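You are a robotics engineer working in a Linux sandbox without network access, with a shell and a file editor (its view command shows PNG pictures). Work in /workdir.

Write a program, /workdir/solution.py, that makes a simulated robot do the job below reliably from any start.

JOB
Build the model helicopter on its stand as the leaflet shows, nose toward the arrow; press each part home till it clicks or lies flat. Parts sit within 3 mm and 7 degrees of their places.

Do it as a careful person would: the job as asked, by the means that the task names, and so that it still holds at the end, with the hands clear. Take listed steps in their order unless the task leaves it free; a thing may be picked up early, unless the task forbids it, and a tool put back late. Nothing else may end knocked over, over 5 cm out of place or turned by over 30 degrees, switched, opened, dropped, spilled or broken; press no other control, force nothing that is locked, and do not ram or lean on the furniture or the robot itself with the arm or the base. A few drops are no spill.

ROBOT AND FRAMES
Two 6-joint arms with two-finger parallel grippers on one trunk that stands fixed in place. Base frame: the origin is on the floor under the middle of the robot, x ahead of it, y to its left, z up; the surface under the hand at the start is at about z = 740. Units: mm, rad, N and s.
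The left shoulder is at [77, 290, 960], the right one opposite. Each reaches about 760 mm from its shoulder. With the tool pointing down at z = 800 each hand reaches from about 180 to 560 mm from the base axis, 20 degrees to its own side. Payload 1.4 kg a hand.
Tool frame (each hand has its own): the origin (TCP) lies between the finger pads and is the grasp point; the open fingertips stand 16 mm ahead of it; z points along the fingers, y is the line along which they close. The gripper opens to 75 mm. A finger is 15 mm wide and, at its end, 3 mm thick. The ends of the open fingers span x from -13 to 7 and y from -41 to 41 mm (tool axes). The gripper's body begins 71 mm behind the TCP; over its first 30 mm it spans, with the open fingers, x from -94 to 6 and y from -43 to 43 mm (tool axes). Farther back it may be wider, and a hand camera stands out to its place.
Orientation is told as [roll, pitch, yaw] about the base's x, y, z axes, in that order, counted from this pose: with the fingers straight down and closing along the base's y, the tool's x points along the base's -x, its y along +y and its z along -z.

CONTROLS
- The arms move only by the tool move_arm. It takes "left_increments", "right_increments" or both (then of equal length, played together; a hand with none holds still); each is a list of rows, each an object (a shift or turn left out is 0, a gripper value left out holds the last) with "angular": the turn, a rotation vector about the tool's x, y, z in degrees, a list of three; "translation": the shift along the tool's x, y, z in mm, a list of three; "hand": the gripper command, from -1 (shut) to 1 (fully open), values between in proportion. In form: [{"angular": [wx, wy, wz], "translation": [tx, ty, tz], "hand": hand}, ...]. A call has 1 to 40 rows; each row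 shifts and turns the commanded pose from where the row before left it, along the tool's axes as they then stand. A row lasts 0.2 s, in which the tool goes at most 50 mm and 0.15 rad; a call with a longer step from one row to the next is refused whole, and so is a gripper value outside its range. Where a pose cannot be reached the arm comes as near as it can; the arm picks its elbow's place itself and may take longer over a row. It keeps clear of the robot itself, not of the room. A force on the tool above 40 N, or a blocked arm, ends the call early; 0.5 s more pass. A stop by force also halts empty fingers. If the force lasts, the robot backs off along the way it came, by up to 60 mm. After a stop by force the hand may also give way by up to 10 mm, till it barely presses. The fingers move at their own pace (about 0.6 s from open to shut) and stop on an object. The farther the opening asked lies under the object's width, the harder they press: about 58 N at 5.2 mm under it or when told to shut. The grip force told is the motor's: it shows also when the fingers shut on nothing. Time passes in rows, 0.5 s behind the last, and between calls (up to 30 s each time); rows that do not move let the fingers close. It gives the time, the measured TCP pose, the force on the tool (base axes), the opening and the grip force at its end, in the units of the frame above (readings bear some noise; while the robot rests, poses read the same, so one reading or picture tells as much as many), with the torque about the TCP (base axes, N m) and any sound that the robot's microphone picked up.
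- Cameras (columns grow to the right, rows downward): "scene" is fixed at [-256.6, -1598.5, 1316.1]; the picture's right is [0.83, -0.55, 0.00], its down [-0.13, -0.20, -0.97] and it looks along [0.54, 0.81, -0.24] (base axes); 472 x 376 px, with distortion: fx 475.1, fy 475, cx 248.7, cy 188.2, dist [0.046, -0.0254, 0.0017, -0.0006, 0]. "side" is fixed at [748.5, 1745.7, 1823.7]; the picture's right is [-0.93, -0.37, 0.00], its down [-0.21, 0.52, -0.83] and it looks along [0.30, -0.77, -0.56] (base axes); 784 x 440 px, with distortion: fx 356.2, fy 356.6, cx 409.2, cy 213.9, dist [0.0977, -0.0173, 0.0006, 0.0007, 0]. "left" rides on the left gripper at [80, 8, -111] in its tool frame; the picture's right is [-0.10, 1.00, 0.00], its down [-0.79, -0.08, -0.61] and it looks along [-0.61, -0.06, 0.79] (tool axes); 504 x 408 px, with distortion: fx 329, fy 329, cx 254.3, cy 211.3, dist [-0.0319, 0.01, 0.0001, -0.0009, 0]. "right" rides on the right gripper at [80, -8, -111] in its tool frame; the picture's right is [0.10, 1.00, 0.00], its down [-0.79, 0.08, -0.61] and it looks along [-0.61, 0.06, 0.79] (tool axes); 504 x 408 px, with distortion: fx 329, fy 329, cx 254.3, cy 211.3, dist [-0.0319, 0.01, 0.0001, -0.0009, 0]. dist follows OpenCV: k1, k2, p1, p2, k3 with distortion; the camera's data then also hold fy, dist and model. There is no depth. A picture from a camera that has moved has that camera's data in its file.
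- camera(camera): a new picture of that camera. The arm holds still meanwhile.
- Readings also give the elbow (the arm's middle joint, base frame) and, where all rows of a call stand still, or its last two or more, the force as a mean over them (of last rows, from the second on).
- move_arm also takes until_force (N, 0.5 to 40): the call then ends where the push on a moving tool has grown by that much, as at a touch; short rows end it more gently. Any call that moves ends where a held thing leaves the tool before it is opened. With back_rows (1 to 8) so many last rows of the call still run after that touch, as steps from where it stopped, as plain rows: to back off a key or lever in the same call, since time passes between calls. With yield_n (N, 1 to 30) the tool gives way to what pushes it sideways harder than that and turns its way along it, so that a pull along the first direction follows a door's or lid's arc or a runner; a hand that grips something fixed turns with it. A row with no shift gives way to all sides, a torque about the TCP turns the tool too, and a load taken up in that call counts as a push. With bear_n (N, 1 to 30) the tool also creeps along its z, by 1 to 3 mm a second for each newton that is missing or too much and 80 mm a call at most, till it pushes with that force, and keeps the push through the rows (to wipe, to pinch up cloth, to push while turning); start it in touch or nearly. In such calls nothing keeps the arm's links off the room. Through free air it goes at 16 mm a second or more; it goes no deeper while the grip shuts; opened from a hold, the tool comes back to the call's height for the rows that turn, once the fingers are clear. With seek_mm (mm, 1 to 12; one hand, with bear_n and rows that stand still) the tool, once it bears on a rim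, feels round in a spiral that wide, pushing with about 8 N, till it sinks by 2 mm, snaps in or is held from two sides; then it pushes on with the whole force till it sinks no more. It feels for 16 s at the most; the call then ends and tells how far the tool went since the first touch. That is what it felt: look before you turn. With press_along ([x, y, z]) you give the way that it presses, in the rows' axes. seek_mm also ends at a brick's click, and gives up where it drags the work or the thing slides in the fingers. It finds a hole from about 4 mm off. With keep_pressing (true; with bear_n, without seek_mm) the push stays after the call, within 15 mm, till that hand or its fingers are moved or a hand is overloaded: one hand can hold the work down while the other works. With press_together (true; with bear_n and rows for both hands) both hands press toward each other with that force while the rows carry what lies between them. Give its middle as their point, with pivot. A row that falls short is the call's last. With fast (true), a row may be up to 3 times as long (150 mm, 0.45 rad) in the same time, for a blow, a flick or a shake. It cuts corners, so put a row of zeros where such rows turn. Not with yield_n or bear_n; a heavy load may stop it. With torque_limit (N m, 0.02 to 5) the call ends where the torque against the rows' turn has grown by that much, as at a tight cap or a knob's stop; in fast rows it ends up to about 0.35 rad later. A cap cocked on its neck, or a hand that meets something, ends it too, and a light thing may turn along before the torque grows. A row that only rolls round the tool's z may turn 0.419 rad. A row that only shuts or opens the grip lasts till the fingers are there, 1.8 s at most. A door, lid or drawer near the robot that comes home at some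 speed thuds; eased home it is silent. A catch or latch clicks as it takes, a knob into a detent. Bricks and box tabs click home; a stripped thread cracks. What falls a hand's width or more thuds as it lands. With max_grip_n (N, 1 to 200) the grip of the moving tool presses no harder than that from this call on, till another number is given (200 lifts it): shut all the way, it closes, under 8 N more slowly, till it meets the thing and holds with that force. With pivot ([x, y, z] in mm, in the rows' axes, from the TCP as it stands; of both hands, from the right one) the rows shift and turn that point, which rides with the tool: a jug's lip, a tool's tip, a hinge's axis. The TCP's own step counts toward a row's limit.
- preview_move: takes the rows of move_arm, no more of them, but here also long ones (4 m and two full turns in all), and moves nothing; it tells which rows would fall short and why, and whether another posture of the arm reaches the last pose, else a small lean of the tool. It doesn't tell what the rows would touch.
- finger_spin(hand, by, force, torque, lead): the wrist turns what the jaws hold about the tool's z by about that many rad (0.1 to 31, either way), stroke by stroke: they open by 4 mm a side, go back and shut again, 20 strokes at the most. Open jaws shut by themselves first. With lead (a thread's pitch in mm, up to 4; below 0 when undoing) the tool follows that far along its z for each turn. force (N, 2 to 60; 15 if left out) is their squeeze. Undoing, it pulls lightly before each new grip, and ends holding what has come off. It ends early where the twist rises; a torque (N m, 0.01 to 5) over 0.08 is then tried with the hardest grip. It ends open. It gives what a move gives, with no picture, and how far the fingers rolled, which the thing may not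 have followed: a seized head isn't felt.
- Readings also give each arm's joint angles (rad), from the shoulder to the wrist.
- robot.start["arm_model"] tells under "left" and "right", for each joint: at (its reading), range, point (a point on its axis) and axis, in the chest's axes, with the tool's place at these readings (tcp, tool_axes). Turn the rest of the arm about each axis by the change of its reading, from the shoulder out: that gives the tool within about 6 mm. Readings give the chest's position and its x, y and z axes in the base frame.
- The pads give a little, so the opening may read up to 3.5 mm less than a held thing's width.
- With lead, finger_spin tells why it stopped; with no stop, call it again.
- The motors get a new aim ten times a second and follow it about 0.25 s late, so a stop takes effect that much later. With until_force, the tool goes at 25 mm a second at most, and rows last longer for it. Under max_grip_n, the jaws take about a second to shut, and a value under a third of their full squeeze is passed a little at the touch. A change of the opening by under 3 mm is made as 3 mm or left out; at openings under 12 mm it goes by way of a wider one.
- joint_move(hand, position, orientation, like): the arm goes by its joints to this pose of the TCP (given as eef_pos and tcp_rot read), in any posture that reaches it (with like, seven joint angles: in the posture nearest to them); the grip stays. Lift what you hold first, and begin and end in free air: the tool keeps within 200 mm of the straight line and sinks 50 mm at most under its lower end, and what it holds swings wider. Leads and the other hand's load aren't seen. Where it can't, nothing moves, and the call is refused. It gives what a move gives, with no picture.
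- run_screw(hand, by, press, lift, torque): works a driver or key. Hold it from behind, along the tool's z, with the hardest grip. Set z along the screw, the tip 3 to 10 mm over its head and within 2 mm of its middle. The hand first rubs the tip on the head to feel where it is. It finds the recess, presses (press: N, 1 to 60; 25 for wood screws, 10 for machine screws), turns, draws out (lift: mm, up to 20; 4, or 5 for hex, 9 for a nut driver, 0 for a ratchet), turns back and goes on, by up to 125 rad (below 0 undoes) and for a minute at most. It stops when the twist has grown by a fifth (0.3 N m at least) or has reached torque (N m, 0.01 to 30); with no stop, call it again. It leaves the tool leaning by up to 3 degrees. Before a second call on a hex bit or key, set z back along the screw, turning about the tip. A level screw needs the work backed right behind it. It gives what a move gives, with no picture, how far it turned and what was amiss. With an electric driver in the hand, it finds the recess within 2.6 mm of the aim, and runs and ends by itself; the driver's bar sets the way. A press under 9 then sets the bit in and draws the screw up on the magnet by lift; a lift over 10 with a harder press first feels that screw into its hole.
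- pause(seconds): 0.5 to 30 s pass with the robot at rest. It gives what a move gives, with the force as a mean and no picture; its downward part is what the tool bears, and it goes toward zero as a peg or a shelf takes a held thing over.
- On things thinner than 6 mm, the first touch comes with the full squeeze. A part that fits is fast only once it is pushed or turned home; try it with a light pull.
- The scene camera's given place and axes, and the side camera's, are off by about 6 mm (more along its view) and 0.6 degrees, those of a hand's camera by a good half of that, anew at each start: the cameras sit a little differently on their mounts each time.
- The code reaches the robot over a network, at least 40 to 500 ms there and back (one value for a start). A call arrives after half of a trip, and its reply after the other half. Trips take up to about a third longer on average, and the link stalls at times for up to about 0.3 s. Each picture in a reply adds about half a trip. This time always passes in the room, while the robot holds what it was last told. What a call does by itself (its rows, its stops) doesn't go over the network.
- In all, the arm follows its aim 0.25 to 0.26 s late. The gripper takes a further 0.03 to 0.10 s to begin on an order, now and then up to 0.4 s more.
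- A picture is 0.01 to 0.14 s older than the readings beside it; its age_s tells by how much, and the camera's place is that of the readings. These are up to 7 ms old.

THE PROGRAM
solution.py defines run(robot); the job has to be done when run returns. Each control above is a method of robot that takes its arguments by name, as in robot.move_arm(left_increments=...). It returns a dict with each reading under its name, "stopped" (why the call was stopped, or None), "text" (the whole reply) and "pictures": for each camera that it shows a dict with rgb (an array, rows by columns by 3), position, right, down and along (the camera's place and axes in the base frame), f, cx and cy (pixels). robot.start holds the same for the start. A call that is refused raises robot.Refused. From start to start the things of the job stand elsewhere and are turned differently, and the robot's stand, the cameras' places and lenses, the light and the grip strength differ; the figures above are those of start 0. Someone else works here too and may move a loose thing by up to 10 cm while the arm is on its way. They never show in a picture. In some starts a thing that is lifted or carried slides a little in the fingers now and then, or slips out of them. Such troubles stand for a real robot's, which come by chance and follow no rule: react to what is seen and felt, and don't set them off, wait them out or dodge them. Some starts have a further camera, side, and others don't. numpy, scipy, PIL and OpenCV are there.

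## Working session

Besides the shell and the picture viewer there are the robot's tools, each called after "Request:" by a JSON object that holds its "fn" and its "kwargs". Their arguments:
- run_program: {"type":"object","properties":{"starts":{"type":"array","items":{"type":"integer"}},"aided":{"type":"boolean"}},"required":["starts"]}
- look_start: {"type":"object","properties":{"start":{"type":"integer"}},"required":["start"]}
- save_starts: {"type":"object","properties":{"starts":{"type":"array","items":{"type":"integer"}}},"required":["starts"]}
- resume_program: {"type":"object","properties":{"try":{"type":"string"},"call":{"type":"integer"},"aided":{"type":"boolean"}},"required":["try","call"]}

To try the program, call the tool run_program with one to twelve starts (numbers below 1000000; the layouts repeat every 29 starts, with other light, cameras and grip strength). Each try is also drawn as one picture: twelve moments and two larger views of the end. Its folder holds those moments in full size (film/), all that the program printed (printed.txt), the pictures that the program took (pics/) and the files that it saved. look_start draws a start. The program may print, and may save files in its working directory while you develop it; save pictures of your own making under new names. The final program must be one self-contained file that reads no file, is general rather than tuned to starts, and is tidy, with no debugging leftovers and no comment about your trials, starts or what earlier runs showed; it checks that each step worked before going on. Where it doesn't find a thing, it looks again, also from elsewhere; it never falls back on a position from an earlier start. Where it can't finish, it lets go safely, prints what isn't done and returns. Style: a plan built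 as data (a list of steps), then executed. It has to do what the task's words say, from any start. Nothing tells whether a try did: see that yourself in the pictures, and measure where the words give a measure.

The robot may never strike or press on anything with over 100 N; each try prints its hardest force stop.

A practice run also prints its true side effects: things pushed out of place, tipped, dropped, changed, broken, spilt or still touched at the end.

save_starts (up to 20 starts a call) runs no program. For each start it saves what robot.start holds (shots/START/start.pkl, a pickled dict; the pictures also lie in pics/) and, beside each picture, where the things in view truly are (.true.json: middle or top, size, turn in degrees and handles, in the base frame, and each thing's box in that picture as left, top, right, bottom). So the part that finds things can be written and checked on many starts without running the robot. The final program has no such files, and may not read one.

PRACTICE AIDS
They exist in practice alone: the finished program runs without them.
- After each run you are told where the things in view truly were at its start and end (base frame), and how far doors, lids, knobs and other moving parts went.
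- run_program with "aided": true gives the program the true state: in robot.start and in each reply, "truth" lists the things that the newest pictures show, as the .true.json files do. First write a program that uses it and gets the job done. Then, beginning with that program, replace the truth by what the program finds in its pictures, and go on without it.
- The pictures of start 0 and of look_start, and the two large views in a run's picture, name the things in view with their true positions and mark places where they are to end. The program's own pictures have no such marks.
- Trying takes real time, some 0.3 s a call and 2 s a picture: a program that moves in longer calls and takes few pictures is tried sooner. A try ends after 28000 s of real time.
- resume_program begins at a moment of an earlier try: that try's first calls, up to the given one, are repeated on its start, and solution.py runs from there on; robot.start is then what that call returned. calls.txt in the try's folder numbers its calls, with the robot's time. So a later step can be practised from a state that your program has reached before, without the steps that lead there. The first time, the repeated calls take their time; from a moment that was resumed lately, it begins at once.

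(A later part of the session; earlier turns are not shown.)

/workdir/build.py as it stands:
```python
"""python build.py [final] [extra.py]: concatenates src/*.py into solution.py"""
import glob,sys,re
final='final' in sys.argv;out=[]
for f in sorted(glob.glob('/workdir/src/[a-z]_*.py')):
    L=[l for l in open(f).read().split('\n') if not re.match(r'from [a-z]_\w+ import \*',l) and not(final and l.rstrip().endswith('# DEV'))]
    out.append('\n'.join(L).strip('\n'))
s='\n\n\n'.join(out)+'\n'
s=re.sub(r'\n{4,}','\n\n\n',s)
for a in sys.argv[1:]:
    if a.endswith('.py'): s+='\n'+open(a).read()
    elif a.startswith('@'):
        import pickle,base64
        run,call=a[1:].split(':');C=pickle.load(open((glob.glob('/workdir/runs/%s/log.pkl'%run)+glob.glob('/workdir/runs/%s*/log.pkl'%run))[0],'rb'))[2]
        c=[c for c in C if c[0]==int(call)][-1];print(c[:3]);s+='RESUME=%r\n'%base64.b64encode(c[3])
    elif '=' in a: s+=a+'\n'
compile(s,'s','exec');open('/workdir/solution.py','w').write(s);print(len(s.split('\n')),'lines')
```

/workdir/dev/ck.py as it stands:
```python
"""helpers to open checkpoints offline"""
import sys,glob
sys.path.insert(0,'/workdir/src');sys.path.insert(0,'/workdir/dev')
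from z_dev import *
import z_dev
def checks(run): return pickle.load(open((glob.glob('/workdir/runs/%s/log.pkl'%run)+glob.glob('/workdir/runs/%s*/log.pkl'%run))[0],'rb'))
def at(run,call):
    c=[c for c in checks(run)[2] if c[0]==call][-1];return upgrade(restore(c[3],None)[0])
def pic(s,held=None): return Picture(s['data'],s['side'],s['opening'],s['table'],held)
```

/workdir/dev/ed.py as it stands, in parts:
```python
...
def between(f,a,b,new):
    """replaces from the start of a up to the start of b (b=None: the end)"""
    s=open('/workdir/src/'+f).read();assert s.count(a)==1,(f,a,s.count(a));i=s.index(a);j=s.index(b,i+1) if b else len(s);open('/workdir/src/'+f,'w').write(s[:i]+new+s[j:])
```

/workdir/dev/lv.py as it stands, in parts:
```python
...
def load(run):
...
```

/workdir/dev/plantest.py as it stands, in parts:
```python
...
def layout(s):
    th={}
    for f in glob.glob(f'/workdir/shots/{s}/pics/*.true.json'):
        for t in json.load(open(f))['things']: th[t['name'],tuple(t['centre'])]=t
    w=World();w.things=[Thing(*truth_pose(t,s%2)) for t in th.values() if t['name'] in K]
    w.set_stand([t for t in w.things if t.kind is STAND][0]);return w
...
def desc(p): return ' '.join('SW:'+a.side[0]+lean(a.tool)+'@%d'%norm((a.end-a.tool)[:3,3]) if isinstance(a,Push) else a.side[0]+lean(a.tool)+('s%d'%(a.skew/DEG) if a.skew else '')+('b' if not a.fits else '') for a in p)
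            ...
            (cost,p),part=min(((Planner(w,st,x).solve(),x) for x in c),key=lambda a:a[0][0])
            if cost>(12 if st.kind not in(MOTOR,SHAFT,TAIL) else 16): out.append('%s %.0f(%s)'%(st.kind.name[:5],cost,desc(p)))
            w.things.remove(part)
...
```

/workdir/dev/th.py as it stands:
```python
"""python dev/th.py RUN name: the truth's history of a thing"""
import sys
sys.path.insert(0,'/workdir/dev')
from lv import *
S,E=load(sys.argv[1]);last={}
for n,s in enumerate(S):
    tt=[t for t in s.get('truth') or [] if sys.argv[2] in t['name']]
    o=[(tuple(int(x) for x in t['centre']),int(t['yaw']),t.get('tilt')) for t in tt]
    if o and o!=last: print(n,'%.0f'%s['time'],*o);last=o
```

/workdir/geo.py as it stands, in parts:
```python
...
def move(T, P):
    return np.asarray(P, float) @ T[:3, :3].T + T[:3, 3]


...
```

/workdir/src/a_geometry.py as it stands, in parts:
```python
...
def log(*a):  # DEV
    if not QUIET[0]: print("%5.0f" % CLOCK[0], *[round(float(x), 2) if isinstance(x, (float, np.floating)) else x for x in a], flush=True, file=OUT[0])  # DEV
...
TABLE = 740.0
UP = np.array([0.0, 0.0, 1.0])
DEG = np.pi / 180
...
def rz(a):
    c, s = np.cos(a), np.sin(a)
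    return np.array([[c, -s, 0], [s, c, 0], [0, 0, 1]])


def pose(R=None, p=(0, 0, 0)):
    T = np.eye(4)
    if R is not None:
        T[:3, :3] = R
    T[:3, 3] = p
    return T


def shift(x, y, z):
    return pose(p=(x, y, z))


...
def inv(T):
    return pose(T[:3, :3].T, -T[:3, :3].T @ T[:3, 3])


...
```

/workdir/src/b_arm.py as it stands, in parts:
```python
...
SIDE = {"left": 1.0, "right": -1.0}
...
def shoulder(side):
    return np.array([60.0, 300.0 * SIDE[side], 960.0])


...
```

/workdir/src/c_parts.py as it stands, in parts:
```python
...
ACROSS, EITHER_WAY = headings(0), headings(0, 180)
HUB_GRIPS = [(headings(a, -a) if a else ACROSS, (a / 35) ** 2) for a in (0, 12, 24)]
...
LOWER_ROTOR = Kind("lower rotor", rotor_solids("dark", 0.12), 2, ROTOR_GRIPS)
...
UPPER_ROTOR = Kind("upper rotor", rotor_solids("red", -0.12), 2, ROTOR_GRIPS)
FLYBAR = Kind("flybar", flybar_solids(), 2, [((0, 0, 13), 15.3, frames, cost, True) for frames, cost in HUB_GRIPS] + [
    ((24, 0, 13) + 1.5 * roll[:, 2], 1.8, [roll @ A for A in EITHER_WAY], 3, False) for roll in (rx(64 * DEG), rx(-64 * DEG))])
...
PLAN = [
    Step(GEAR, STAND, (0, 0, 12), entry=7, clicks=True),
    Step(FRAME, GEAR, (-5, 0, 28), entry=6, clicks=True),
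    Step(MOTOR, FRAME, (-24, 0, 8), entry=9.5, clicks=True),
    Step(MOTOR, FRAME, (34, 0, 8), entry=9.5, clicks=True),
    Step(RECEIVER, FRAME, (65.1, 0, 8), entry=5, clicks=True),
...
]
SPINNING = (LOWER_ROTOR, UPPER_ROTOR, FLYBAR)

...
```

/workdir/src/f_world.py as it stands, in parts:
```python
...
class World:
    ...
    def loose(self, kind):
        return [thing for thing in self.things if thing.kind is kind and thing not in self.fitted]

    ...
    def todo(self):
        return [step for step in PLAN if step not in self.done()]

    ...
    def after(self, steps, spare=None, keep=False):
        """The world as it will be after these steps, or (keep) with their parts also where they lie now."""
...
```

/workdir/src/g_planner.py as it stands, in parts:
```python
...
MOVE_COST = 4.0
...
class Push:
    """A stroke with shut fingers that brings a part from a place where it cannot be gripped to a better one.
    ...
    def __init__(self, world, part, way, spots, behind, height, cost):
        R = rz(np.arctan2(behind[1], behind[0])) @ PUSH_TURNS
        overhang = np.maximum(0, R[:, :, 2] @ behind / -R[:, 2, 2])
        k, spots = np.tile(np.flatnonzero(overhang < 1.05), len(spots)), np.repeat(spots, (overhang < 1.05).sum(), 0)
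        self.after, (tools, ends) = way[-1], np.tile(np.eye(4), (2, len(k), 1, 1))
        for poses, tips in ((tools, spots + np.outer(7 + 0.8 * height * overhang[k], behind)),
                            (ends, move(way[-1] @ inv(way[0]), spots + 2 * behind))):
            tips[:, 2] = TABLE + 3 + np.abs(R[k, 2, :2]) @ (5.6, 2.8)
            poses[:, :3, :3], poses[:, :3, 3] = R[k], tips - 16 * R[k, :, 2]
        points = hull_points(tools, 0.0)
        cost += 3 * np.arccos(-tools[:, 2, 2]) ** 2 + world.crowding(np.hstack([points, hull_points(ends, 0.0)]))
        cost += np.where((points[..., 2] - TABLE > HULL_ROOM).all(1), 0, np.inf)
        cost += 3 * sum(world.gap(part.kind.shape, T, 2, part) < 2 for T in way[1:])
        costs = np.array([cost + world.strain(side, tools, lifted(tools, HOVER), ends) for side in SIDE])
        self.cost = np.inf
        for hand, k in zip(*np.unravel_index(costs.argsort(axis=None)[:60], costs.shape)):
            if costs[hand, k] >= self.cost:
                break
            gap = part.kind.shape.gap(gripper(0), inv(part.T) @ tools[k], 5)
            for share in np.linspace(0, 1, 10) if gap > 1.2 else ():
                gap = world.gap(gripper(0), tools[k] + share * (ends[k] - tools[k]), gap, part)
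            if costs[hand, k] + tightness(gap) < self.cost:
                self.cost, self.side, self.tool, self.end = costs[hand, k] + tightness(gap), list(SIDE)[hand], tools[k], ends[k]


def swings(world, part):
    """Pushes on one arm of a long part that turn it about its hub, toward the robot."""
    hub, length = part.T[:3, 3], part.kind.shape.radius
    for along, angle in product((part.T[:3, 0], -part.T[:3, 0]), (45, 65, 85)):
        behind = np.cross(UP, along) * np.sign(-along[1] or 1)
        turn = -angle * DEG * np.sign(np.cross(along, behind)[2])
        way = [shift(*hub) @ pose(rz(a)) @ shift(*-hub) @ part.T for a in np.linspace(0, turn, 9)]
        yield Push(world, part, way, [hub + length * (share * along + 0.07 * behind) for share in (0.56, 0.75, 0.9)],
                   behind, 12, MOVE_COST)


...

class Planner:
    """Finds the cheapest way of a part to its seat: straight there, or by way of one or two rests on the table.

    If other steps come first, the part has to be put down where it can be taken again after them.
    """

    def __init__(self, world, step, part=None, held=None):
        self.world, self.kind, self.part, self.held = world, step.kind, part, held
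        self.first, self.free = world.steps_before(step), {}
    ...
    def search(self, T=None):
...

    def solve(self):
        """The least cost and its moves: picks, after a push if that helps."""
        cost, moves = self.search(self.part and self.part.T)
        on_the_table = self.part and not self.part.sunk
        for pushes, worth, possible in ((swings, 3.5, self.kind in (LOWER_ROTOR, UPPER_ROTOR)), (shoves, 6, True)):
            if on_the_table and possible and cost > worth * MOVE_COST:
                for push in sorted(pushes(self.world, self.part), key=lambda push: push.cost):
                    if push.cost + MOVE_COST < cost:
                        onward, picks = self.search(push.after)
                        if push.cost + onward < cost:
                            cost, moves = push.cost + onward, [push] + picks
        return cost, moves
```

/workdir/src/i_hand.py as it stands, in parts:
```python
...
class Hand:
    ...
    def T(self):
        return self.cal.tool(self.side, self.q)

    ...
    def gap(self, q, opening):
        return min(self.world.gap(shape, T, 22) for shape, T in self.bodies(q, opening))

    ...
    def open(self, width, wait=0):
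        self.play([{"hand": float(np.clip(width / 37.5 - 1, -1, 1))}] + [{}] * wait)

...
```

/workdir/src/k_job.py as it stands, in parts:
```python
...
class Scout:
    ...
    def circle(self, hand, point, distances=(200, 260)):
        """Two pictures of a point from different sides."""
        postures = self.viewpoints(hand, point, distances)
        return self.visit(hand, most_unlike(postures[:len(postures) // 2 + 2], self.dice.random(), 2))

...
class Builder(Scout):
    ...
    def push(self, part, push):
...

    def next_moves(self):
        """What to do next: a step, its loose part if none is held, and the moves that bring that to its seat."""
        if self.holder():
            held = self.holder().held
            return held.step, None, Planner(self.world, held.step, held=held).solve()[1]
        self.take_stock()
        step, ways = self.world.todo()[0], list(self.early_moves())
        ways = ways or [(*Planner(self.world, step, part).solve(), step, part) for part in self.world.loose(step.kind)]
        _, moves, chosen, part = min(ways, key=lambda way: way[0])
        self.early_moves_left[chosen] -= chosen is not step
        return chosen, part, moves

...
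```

```bash
cd /workdir && python build.py && (OMP_NUM_THREADS=1 python dev/plantest.py 27 12 17 22 5 2 19 0 1 3 4 6 7 8 > v/pt1.txt 2>&1 &) ; OMP_NUM_THREADS=1 timeout 560 python dev/plantest.py 9 10 11 13 14 15 16 18 20 21 23 24 25 26 28 > v/pt2.txt 2>&1; cat v/pt1.txt v/pt2.txt
```

```text
2309 lines
27 48s lower 28(SW:r+45/t-44@60 r+45 r+45 r+4 r+4); upper 19(SW:r+40/t39@113 r+40 r+40 r+4 r+4)
12 106s lower 16(SW:l-29/t-28@91 l+35 l+35 l+14 l+14); upper inf(); flyba 21(r+50 r+50 l-14 l-14)
17 41s lower 16(SW:l-29/t28@140 l+40 l+40 l-4 l-4); upper 21(SW:r+50/t-48@120 r+45 r+45 l+10 l+10)
22 26s [0:flyba 15 r-29 r-29 l+10 l+10]; lower 16(SW:l-29/t28@173 l+40 l+40 l-4 l-4)
5 76s [1:motor 27 r+40s33 r+40 l+40 l-50]; [1:upper 31 SW:r+45/t44@176 r+45 r+45 r-10 r-10]; [1:upper 15 r+45 r+45 r-10 r-10]; lower 17(SW:l+35/t34@92 l+45 l+45 r+14 r+14); flyba 13(r-29 r-29)
2 34s upper 16(SW:r+40/t-39@172 r+35 r+35 l+0 l+0)
19 72s [1:upper 33 SW:r+35/t-34@119 r+40 r+40 r+19 r+19]; [1:upper 17 r+40 r+40 r+19 r+19]; tail  17(r-44/t34b r-57/t-55b r+10 r+10); lower 18(SW:l+29/t29@102 l+45 l+45 r-14 r-14); flyba 13(r+50 r+50 r-19 r-19)
0 35s lower 13(l+45 l+45 r-14 r-14); upper 17(r+40 r+40)
1 13s [0:flyba 20 l+35 l+35 l-10 l-10]; space?; upper 14(r+45 r+45 l-14 l-14)
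3 10s upper 15(SW:r+29/t-29@145 r+29 r+29)
4 33s [0:flyba 24 r+35 r+35 r-19 r-19]; [1:upper 21 SW:r-35/t33@140 r+35 r+35 r+19 r+19]; lower 12(l+40 l+40 r-14 r-14); upper 13(r+29 r+29)
6 49s lower 16(SW:l-29/t-28@103 l+45 l+45 l+14 l+14); upper 20(SW:r+35/t-34@92 r+45 r+45 l-4 l-4)
9 20s [0:upper 15 r+45 r+45 r+14 r+14]; lower 13(l+45 l+45 r-14 r-14)
10 45s [0:space 18 l+0 l+0 r+14 r+14]; [0:upper 19 SW:r+25/t24@117 r+35 r+35 r+14 r+14]; lower 12(l+45 l+45 r-10 r-10)
11 105s [0:tail  25 r+44/t-44b r-45/t45b r+19 r+19]; upper 18(SW:r+40/t39@113 r+35 r+35 r+0 r+0)
13 43s space 13(r-10 r-10); upper 12(r+45 r+45 r+4 r+4); flyba 13(l+50 l+50 r+0 r+0)
14 20s lower 12(r+40 r+40 r+10 r+10); upper 16(SW:r+35/t-34@146 r+35 r+35)
15 33s lower 13(l+45 l+45 r-14 r-14); upper 18(SW:r+40/t-24@111 r+29 r+29)
16 15s [0:flyba 17 l+40 l+40 l+14 l+14]; [0:upper 18 SW:r-29/t-28@111 r+35 r+35 l+10 l+10]
18 37s [0:flyba inf r+29 r+29 r-14 r-14]; tail  21(r+39/t34b r+39/t34b r-44/t-44b r+45/t45b r+10 r+10); space 13(r-40 r-40); upper 13(r+45 r+45 r+14 r+14)
20 17s lower 15(SW:l-29/t-28@146 l+35 l+35 l+0 l+0); upper 13(r+45 r+45 r-14 r-14)
21 22s [0:flyba 18 r-14 r-14 r+14 r+14]; [0:upper 22 SW:r-29/t-28@91 r+35 r+35 r+14 r+14]; lower 12(l+45 l+45 r+14 r+14)
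23 64s main  18(r+57/t56 r+24 l+50 l-54); tail  20(r+41/t-34b r+41/t-34b r-44/t44b r+45/t-45b r+10 r+10); lower 12(l+40 l+40 r-14 r-14); upper 17(SW:r+35/t34@92 r+29 r+29)
24 12s [0:flyba 18 r-14 r-14 r-10 r-10]; lower 12(l+45 l+45 r+10 r+10); upper 15(r+45 r+45 r+10 r+10)
25 11s upper 12(r+45 r+45 r+14 r+14)
26 46s [2:tail  18 r+37/t34b r+55/t-55b l+14 l+14]; upper 22(SW:r+35/t-34@88 r+40 r+40 r+10 r+10); flyba 13(r-29 r-29 r+10 r+10)
28 54s [0:flyba inf l+40 l+40 l-25 l-25]; [2:upper inf SW:r-50/t47@93 r+45 r+45 l-14 l-14]; canop 15(l+45s33 l+45 l+0 l+0); tail  16(l-34/t-34b l+55/t55b l+19 l+19); lower 17(SW:l-29/t-28@118 l+40 l+40 l+14 l+14); upper 14(r+45 r+45 l-14 l-14)
```

```bash
cd /workdir && cat v/pt1.txt | tail -2; cat > dev/t12.py <<'E'
import sys;sys.path.insert(0,'/workdir/dev')
from plantest import *
for s in map(int,sys.argv[1:]):
    w=layout(s)
    img=np.full((900,1100,3),230,np.uint8)
    P=lambda p:(int(550-p[1]*1.2),int(1030-p[0]*1.2))
    for t in w.things:
        for c,col in t.kind.shape.pieces:
            pts=np.array([P(p) for p in move(t.T,c)]);cv2.fillConvexPoly(img,cv2.convexHull(pts),{'red':(40,40,220),'dark':(30,30,30),'blue':(200,80,30),'gold':(30,180,220),'green':(40,160,40)}.get(col,(150,150,150)))
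        print(t.kind.name,t.T[:3,3],'%.0f'%np.degrees(np.arctan2(t.T[1,0],t.T[0,0])))
    for sd in SIDE: cv2.circle(img,P(shoulder(sd)),int(685*1.2),(0,0,255),1)
    cv2.imwrite('v/a.png',img)
E
OMP_NUM_THREADS=1 python dev/t12.py 12
```

```text
6 49s lower 16(SW:l-29/t-28@103 l+45 l+45 l+14 l+14); upper 20(SW:r+35/t-34@92 r+45 r+45 l-4 l-4)
7 16s [0:flyba 26 l+35 l+35 l-14 l-14]
stand [525. 140. 740.] -90
battery [587. 557. 740.] -29
swashplate [412. 213. 740.] -156
lower rotor [677. 275. 740.] -90
spacer [443.  -3. 740.] 132
upper rotor [706. -52. 740.] -89
landing gear [418.  451.  739.9] 10
frame [604. 362. 740.] -80
motor [455.4 -77.9 749.1] -78
motor [ 494.3 -275.1  749.1] 17
main shaft [341.4  80.8 770.3] 178
receiver [ 419. -191.  740.] -68
tail boom [543.  -62.3 740. ] -83
canopy [458. 342. 740.] -92
flybar [620.  40. 740.] -105
shaft block [ 622. -130.  740.] -90
```

View /workdir/v/a.png

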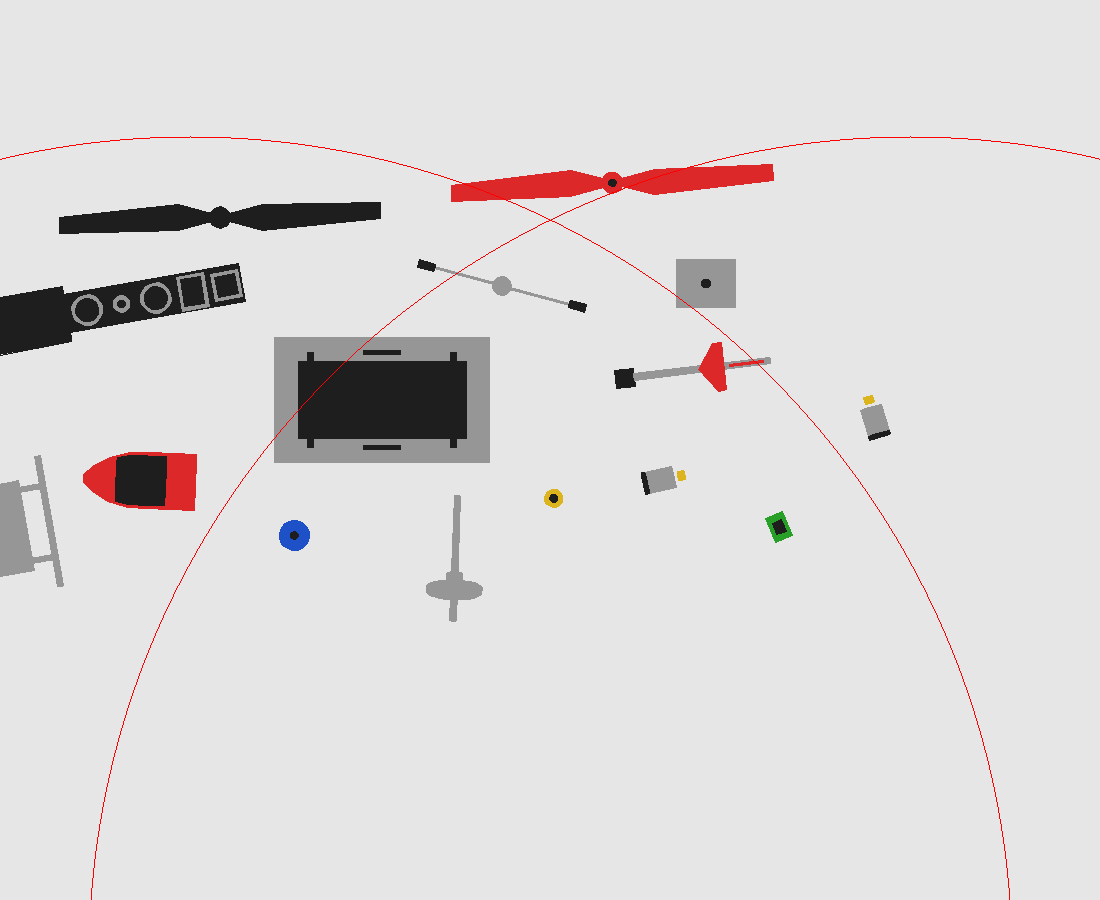

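```bash
cd /workdir && cat > dev/swings.py <<'E'
"""python dev/swings.py PREFIX: planned and true outcome of each push"""
import sys;sys.path.insert(0,'/workdir/dev')
from ck import *
np.set_printoptions(precision=0,suppress=True,linewidth=200)
for f in sorted(glob.glob('/workdir/runs/%s*/log.pkl'%sys.argv[1])):
    run=f.split('/')[-2];S=pickle.load(open(f,'rb'))[0];L=open(f.replace('log.pkl','log.txt')).read().split('\n')
    for i,l in enumerate(L):
        if l[6:8]=='==' and 'rotor PUSH' in l:
            t0=float(l[:5]);name=l[9:20];t1=next(float(m[:5]) for m in L[i+1:] if 'CHECK' in m)
            tr=[(s['time'],t) for s in S for t in s.get('truth') or [] if t['name']==name]
            before=[t for tm,t in tr if tm<t0+1];after=[t for tm,t in tr if tm<=t1+1]
            if not before: before=[t for tm,t in tr][:1]
            a,b=before[-1],after[-1];d=np.array(b['centre'])-a['centre']
            print(run,l[:48],np.array(a['centre'][:2]),'yaw %.0f -> %.0f'%(a['yaw'],b['yaw']),'hub',d,b.get('tilt'),[m[6:60] for m in L[i+1:i+6] if 'pushed' in m])
E
OMP_NUM_THREADS=1 python dev/swings.py 03 2>&1 | cut -c1-220
```

```text
030_start12   315 == upper rotor PUSH:l+54/t53@114 r+45w20 r [706. -52.] yaw -89 -> -13 hub [-7. -8.  0.] 3 ['pushed [-3.3 -1.8  3. ] None']
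030_start12  2193 == lower rotor PUSH:l+29/t-29@91 l+40w17 l [677. 275.] yaw -90 -> -41 hub [-23. -12.   0.] 0 ['pushed [-3.3 -2.2  1.8] None']
030_start15  1135 == upper rotor PUSH:r-35/t33@92 r+40w17 r+ [ 661. -194.] yaw -85 -> -4 hub [-4.  1.  0.] 0 ['pushed [-2.3 -1.6  3. ] None']
030_start15  1184 == lower rotor PUSH:l-25/t-24@117 l+29w17  [623. 153.] yaw -95 -> -50 hub [-30. -16.   0.] 0 ['pushed [ 1.4 -0.7  3.1] None']
030_start17  1147 == lower rotor PUSH:l-29/t28@173 l+40w17 l [677. 125.] yaw -90 -> -29 hub [-43. -32.   0.] 0 ['pushed [-4.4 -2.3  1.8] None']
030_start17  1408 == upper rotor PUSH:r+54/t-53@121 r+45w17  [ 715. -198.] yaw -98 -> -19 hub [4. 5. 0.] 0 ['pushed [-1.4 -2.   4.2] None']
030_start19   244 == upper rotor PUSH:r+45/t44@143 r+45w17 r [ 685. -246.] yaw -87 -> -14 hub [3. 1. 0.] 0 []
030_start19  1655 == lower rotor PUSH:l+35/t34@140 l+45w17 l [677.  75.] yaw -90 -> -42 hub [-25. -16.   0.] 0 ['pushed [-0.6  0.1  4.4] None']
030_start20  1340 == lower rotor PUSH:l+35/t-34@146 l+40w17  [672. 242.] yaw -93 -> -41 hub [-52. -34.   1.] 5 ['pushed [-3.6 -0.7  1.6] None']
030_start21   203 == upper rotor PUSH:r-29/t-28@111 r+29w17  [ 668. -278.] yaw 91 -> 173 hub [-1. -5.  0.] 0 ['pushed [-0.2 -1.6  2.8] None']
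031_start10   201 == upper rotor PUSH:r-25/t-24@139 r+35w17  [ 665. -253.] yaw -76 -> -11 hub [ 0. -1.  0.] 0 ['pushed [-0.3 -2.8  2.3] None']
031_start18   543 == upper rotor PUSH:r+35/t34@146 r+35w17 r [ 652. -200.] yaw 89 -> 179 hub [ 1. -2.  0.] 0 ['pushed [-0.7 -0.3  2.9] None']
031_start25  1271 == lower rotor PUSH:l+25/t24@110 l+35w17 l [628. 123.] yaw -88 -> -42 hub [-43. -36.   0.] 0 ['pushed [-3.  -2.2  2.2] None']
031_start27   991 == lower rotor PUSH:l+40/t39@141 l+40w20 l [677. -25.] yaw -90 -> -39 hub [-21. -14.   0.] 0 ['pushed [-1.8 -3.3  1.6] None']
031_start9   155 == upper rotor PUSH:r+25/t24@117 r+35w17 r [ 653. -320.] yaw -81 -> -81 hub [ -4. -63.   0.] 0 []
```

```bash
cd /workdir && python dev/sm.py 030_start12 | cut -c1-330 | head -16; python dev/th.py 030_start12 "upper rotor" | head -20; grep -n "ROTOR_GRIPS" -A3 old/src_030/c_parts.py | head -8
```

```text
##### 030_start12
169/62 flybar PUSH:l+29/t29@41 l+40w15 l+40w15 l-19w15 l-19w15: {pushed [-5.5 0.2 -0.4] None} {find flybar 0.39 0.53 0.38 0.23 0.23 0.26 0.19 0.14 [609.8 38.5 747.7]}
230/75 landing gear l+0w29 l+0w29: q0.7
274/86 landing gear l+0w29: |3 SNAP P18 h1.1 R[0 -0.1 0.1 -0.4 0.1 1.2] q 0.68 0.76
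315/107 upper rotor PUSH:l+54/t53@114 r+45w20 r+45w20 l-10w17 l-10w17: {pushed [-3.3 -1.8 3] None} {find upper rotor 0.03 0.08 0.02 0.06 0.01 0.04 0.02 0.06 0.06 [618.2 -39.6 740]} {search upper rotor} {find upper rotor 0.13 0.09 0.05 0.04 0.02 0.05 0.05 0.09 0.06 0.06 0.04 0.05 0.01 0.05 [79} {find upper rotor 0.65 0.65 0.38 0.
437/121 upper rotor r+45w20 r+45w20 l-10w17 l-10w17: {> stopped in row 1 (right hand): the held thing left the tool} {missed [-2.9 -1.4 -5.6] 0.0 [0.6 0.3 0.4]} {wide None 0.74}
484/162 upper rotor r+45w20 r+45w20 l-10w17 l-10w17: {wide None 0.79} down [15.7 12.1 -5.1] None [-2.1 -0.5 6.3] {missed [17.1 12.5 -3.3] 32.5 [-1.8 -0.2 9.2]} {not there} {find None None} {find upper rotor 0.04 0.03 0.09 0.10 0.05 0.09 0.14 0.14 0.16 0.07 0.06 0.04 0.05 [690.2 -} {find upper rotor 0.31 0.22 0.13 0.13 0.14 0.31 
532/178 upper rotor l+40w17 l+40w17 l-10w17 l-10w17: {wide None 0.67} q0.48
592/193 upper rotor l+39w16 l-10w17 l-10w17:
626/210 frame l-14w13 l-14w13: q0.66
674/223 frame l-14w12: |1 s1 SNAP P18 h-0.8 R[-0.3 -0.1 -0.2 -0.2 -0.2 0.5] q 0.66 0.66
712/242 motor r-40w18 r+50w18 l+0w18 l+0w18: q0.67
766/259 motor r+49w18 l+0w18 l+0w18:
792/272 motor l+0w18 l+0w18: q0.52
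842/285 motor l+0w17: |1 s2 SNAP P13 h-0.0 R[1 -1.2 0 0.1 0.2 0.8] q 0.63 0.59
880/305 motor r+0w18 r+0w18 l+45w18 l-45w18: q0.82
0 12 ((706, -52, 747), -89, 0)
32 366 ((699, -60, 747), -13, 3)
46 478 ((701, -61, 748), -11, 5)
47 484 ((700, -61, 747), -20, 3)
49 514 ((699, -62, 748), -20, 5)
51 526 ((695, -72, 747), -25, 3)
54 588 ((693, -78, 748), -29, 4)
55 600 ((302, 11, 800), -84, 2)
56 604 ((293, -9, 769), -87, 3)
57 626 ((294, -13, 747), -87, 0)
165 2516 ((295, -13, 747), -89, 1)
166 2522 ((350, 10, 747), -83, 0)
169 2553 ((349, 10, 747), -85, 0)
170 2564 ((523, 164, 950), -113, 1)
171 2566 ((523, 140, 919), -116, 0)
172 2601 ((525, 140, 883), -115, 0)
151:ROTOR_GRIPS = [((0, 0, 9.5), 17.6, frames, cost, True) for frames, cost in HUB_GRIPS] + [
152-    ((x, (x - 35) / 15.7, 11), 21.4 - (x - 40) / 12.4, EITHER_WAY, 1.5 + x / 50, False) for x in (55, 90)]
153-STAND = Kind("stand", stand_solids())
154-BLOCK = Kind("shaft block", [(box(-24.8, 24.8, -19.8, 19.8, 0, 29.7), "brown"), (drum(3.6, 1, 29.75), "dark")], 2)
--
171:LOWER_ROTOR = Kind("lower rotor", rotor_solids("dark", 0.12), 2, ROTOR_GRIPS)
172-SPACER = Kind("spacer", sleeve("gold", 7.4, 17.5), ROUND, [((0, 0, 13), 14.8, ACROSS, 0, True)])
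173:UPPER_ROTOR = Kind("upper rotor", rotor_solids("red", -0.12), 2, ROTOR_GRIPS)
```

```bash
cd /workdir && python - <<'E'
import sys;sys.path.insert(0,'dev');from ed import *
sub('g_planner.py','''        cost += 3 * sum(world.gap(part.kind.shape, T, 2, part) < 2 for T in way[1:])
''','''        self.brushed = [thing for T, thing in product(way[1:], world.things)
                        if thing is not part and thing.kind.shape.gap(part.kind.shape, inv(thing.T) @ T, 2) < 2]
        cost += 3 * len(self.brushed)
''')
sub('g_planner.py','inv(part.T) @ tools[k], 5)','inv(way[0]) @ tools[k], 5)')
between('g_planner.py','def swings(','class Planner:','''def swings(world, part, T):
    """Pushes on one blade of a rotor at pose T that turn it about its hub, toward the robot."""
    hub, length = T[:3, 3], part.kind.shape.radius
    for along, angle in product((T[:3, 0], -T[:3, 0]), (45, 65, 85) if part.kind in ROTORS else ()):
        behind = np.cross(UP, along) * np.sign(-along[1] or 1)
        turn = -angle * DEG * np.sign(np.cross(along, behind)[2])
        way = [shift(*hub) @ pose(rz(a)) @ shift(*-hub) @ T for a in np.linspace(0, turn, 9)]
        yield [Push(world, part, way, [hub + length * (share * along + 0.07 * behind) for share in (0.56, 0.75, 0.9)],
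                    behind, 12, MOVE_COST)]


def shoves(world, part, T):
    """Pushes at the middle of a part at pose T that slide it over the table."""
    middle = move(T, part.kind.shape.middle)
    points = move(T, part.kind.shape.probes) - middle
    for heading, distance in product(range(0, 360, 40), (45, 80)):
        behind, aside, _ = rz(heading * DEG).T
        inline = points[np.abs(points @ aside) < 7]
        way = [shift(*-length * behind) @ T for length in np.linspace(0, distance, 6)]
        yield [Push(world, part, way, [middle + (inline @ behind).max() * behind], behind,
                    middle[2] + inline[:, 2].max() - TABLE, 2 * MOVE_COST + distance / 30)]


def shoves_and_swings(world, part, T):
    return ([shove, swing] for shove, in shoves(world, part, T) if shove.cost < np.inf
            for swing, in swings(world, part, shove.after))


def effort(pushes):
    return sum(push.cost for push in pushes)


''')
between('g_planner.py','    def solve(self):',None,'''    def solve(self):
        """The least cost and its moves: picks, after a push or two if that helps."""
        cost, moves = self.search(self.part and self.part.T)
        for ways, worth in ((swings, 3.5), (shoves, 6), (shoves_and_swings, 9)):
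            if self.part and not self.part.sunk and cost > worth * MOVE_COST:
                for pushes in sorted(ways(self.world, self.part, self.part.T), key=effort):
                    if effort(pushes) + MOVE_COST < cost:
                        onward, picks = self.search(pushes[-1].after)
                        if effort(pushes) + onward < cost:
                            cost, moves = effort(pushes) + onward, pushes + picks
        return cost, moves
''')
sub('c_parts.py','SPINNING = (LOWER_ROTOR, UPPER_ROTOR, FLYBAR)','ROTORS = (LOWER_ROTOR, UPPER_ROTOR)\nSPINNING = ROTORS + (FLYBAR,)')
sub('k_job.py','''        self.early_moves_left[chosen] -= chosen is not step
''','''        if moves and isinstance(moves[0], Push):
            chosen, part, moves = next(self.clearings(moves[0]), (chosen, part, moves))
        self.early_moves_left[chosen] -= chosen is not step
''')
sub('k_job.py','''    def next_moves(self):''','''    def clearings(self, push):
        """The later steps' parts that lie in the way of a push, each with the moves that take it elsewhere."""
        for step in self.world.todo()[1:]:
            for part in self.world.loose(step.kind):
                if part in push.brushed and self.early_moves_left[step]:
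                    moves = Planner(self.world, step, part).solve()[1]
                    if moves and not isinstance(moves[0], Push):
                        yield step, part, moves

    def next_moves(self):''')
E
sed -i "s/if cost>(12 if st.kind/if p and isinstance(p[0],Push): out.append('<%s>'%','.join(sorted({t.kind.name for a in p if isinstance(a,Push) for t in a.brushed})))\n            if cost>(12 if st.kind/" dev/plantest.py; cat v/pt1.txt | tail -1
(OMP_NUM_THREADS=1 python dev/plantest.py 27 > v/pt2.txt 2>&1 &); OMP_NUM_THREADS=1 timeout 560 python dev/plantest.py 12; cat v/pt2.txt
```

```text
8 16s [0:flyba 19 r-19 r-19 r-19 r-19]; motor 17(r+40s-18 r+40 l+45 l-45); lower 13(l+40 l+40 r-10 r-10)
12 113s <>; lower 16(SW:l-29/t-28@91 l+35 l+35 l+14 l+14); upper inf(); flyba 21(r+50 r+50 l-14 l-14)
27 56s <>; lower 28(SW:r+45/t-44@60 r+45 r+45 r+4 r+4); <>; upper 19(SW:r+40/t39@113 r+40 r+40 r+4 r+4)
```

```bash
cd /workdir && cat > dev/t12b.py <<'E'
import sys;sys.path.insert(0,'/workdir/dev')
from plantest import *
w=layout(int(sys.argv[1]));k=int(sys.argv[2]);n=int(sys.argv[3]) if sys.argv[3:] else k
st=PLAN[k];part=w.loose(st.kind)[0];w=w.after(PLAN[:n],part)
P=Planner(w,st,part)
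for f in (swings,shoves,shoves_and_swings):
    for ps in f(w,part,part.T):
        if effort(ps)<np.inf:
            c,p=P.search(ps[-1].after)
            print(f.__name__,['%.1f'%p_.cost for p_ in ps],desc(ps),ps[-1].after[:2,3],'%.0f'%np.degrees(np.arctan2(*ps[-1].after[1::-1,0])),[t.kind.name[:5] for t in ps[-1].brushed],'%.1f'%c,desc(p),flush=True)
E
OMP_NUM_THREADS=1 python dev/t12b.py 12 12
```

```text
shoves ['11.7'] SW:r+45/t-44@49 [728.5 -91. ] -89 [] inf 
shoves ['13.3'] SW:r+45/t-44@84 [ 746.  -121.3] -89 [] inf 
shoves_and_swings ['11.7', '9.6'] SW:r+45/t-44@49 SW:r+45/t-44@71 [728.5 -91. ] -134 [] inf 
shoves_and_swings ['13.3', '10.4'] SW:r+45/t-44@84 SW:r-45/t43@91 [ 746.  -121.3] -134 [] inf 
shoves_and_swings ['13.3', '10.4'] SW:r+45/t-44@84 SW:r-45/t43@122 [ 746.  -121.3] -154 [] inf 
```

```bash
cd /workdir && cp old/src_031b/g_planner.py src/g_planner.py && python - <<'E'
import sys;sys.path.insert(0,'dev');from ed import *
sub('g_planner.py','''        cost += 3 * sum(world.gap(part.kind.shape, T, 2, part) < 2 for T in way[1:])
''','''        self.brushed = [thing for T, thing in product(way[1:], world.things)
                        if thing is not part and thing.kind.shape.gap(part.kind.shape, inv(thing.T) @ T, 2) < 2]
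        cost += 3 * len(self.brushed)
''')
sub('g_planner.py','self.kind in (LOWER_ROTOR, UPPER_ROTOR))','self.kind in ROTORS)')
sub('g_planner.py','Pushes on one arm of a long part that','Pushes on one blade of a rotor that')
sub('c_parts.py','''ROTOR_GRIPS = [((0, 0, 9.5), 17.6, frames, cost, True) for frames, cost in HUB_GRIPS]
''','''ROTOR_GRIPS = [((0, 0, 9.5), 17.6, frames, cost, True) for frames, cost in HUB_GRIPS] + [
    ((x, (x - 35) / 15.7, 11), 21.4 - (x - 40) / 12.4, EITHER_WAY, 18, False) for x in (55, 90)]
''')
E
(OMP_NUM_THREADS=1 python dev/plantest.py 27 28 > v/pt2.txt 2>&1 &); OMP_NUM_THREADS=1 timeout 560 python dev/plantest.py 12; sleep 20; cat v/pt2.txt
```

```text
12 119s [0:upper inf SW:l+54/t53@71 l+40b l+40b l-10 l-10]; [0:upper inf l+40b l+40b l-10 l-10]; <>; lower 16(SW:l-29/t-28@91 l+35 l+35 l+14 l+14); flyba 21(r+50 r+50 l-14 l-14)
27 52s <>; lower 28(SW:r+45/t-44@60 r+45 r+45 r+4 r+4); <>; upper 19(SW:r+40/t39@113 r+40 r+40 r+4 r+4)
28 60s [0:flyba inf l+40 l+40 l-25 l-25]; [2:upper 38 SW:r-50/t47@93 r+45 r+45 l-14 l-14]; canop 15(l+45s33 l+45 l+0 l+0); tail  16(l-34/t-34b l+55/t55b l+19 l+19); <>; lower 17(SW:l-29/t-28@118 l+40 l+40 l+14 l+14); upper 14(r+45 r+45 l-14 l-14)
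```

```bash
cd /workdir && python dev/sm.py 031_start22 receiver | cut -c1-260 | head -8; python build.py @031_start22:278 STEPS=5
```

```text
##### 031_start22
538/263 receiver r+14w21 r+14w21: q0.83
563/276 receiver r+15w21: {> stopped in row 5 (right hand): the held thing left the tool} {DROPPED} {find receiver 0.20 0.11 0.08 0.51 0.51 0.24 0.21 0.33 0.27 0.23 [414.9 -253.4 747.8]}
565/278 receiver: {TROUBLE no way was found to bring the receiver to its place} {search receiver} {find receiver 0.23 0.35 0.23 0.34 0.33 0.59 0.56 0.26 0.36 0.39 0.33 [412.5 -238.4 747.8]}
598/278 receiver: {TROUBLE no way was found to bring the receiver to its place} {search receiver} {find receiver 0.35 0.24 0.35 0.20 0.55 0.32 0.42 0.27 0.30 0.33 0.37 [413.2 -248.2 757.8]}
631/291 receiver: {TROUBLE no way was found to bring the receiver to its place} {search receiver} {find receiver 0.24 0.36 0.36 0.27 0.41 0.35 0.39 0.17 0.32 0.34 0.36 [412.4 -238.3 747.8]}
663/304 receiver: {TROUBLE no way was found to bring the receiver to its place} {search receiver} {find receiver 0.36 0.24 0.35 0.12 0.24 0.29 0.34 0.39 0.28 0.35 0.34 0.39 [403.4 -250.2 74}
696/316 receiver: {TROUBLE no way was found to bring the receiver to its place}
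(278, 4, False)
2326 lines
```

Request:
{"fn": "resume_program", "kwargs": {"try": "031_start22", "call": 278, "aided": true}}

```text
start 22: the program ran to its end; ended at 735 s after 95 calls; force stops 0; side effects: none; picture: runs/033_start22/film.png
truly, at the start (base frame, mm): building stand middle [395.0, 27.0, 749.0], turned 8.0 degrees; flight battery middle [637.0, 401.0, 749.0], turned -162.0 degrees; swashplate middle [638.0, -348.0, 746.0], turned -111.0 degrees; lower rotor middle [676.0, 129.0, 747.0], turned -94.0 degrees; rotor spacer middle [463.0, -97.0, 749.0], turned -85.0 degrees; upper rotor middle [678.0, -216.0, 747.0], turned 179.0 degrees; landing gear middle [413.0, 190.0, 757.0], turned -172.0 degrees; helicopter frame middle [608.0, 207.0, 758.0], turned -90.0 degrees; motor middle [341.0, -228.0, 749.0], turned -1.0 degrees; motor middle [432.0, -291.0, 749.0], turned 176.0 degrees; main shaft middle [513.0, -322.0, 756.0], turned -138.0 degrees; receiver middle [421.0, -225.0, 749.0], turned -109.0 degrees; tail boom middle [419.0, -145.0, 757.0], turned 1.0 degrees; canopy middle [517.0, 363.0, 761.0], turned 176.0 degrees; flybar middle [575.0, -86.0, 749.0], turned 135.0 degrees; dust cover middle [315.0, -750.0, 779.0], turned -90.0 degrees
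truly, at the end (base frame, mm): building stand middle [395.0, 27.0, 749.0], turned 8.0 degrees; flight battery middle [637.0, 401.0, 749.0], turned -162.0 degrees; swashplate middle [638.0, -348.0, 746.0], turned -111.0 degrees; lower rotor middle [676.0, 129.0, 747.0], turned -94.0 degrees; rotor spacer middle [463.0, -97.0, 749.0], turned -85.0 degrees; upper rotor middle [678.0, -216.0, 747.0], turned 179.0 degrees; landing gear middle [395.0, 27.0, 769.0], turned -172.0 degrees; helicopter frame middle [390.0, 26.0, 798.0], turned 7.0 degrees; motor middle [424.0, 31.0, 806.0], turned -53.0 degrees; motor middle [366.0, 23.0, 806.0], turned -66.0 degrees; main shaft middle [512.0, -319.0, 756.0], turned -180.0 degrees; receiver middle [455.0, 34.0, 797.0], turned 7.0 degrees; tail boom middle [419.0, -145.0, 757.0], turned 1.0 degrees; canopy middle [517.0, 363.0, 761.0], turned 176.0 degrees; flybar middle [334.0, -391.0, 749.0], turned 34.0 degrees; dust cover middle [315.0, -750.0, 779.0], turned -90.0 degrees
Not done: fit the battery; fit the main shaft; fit the canopy; fit the tail boom; fit the swashplate; fit the lower rotor; fit the spacer; fit the upper rotor; fit the flybar
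167 MB, cpu 7, time 735, calls 373, pictures 21
```

```bash
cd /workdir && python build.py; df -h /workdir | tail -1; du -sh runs
```

```text
2324 lines
/dev/vda        252G  4.5G   77G   6% /
3.0G	runs
```

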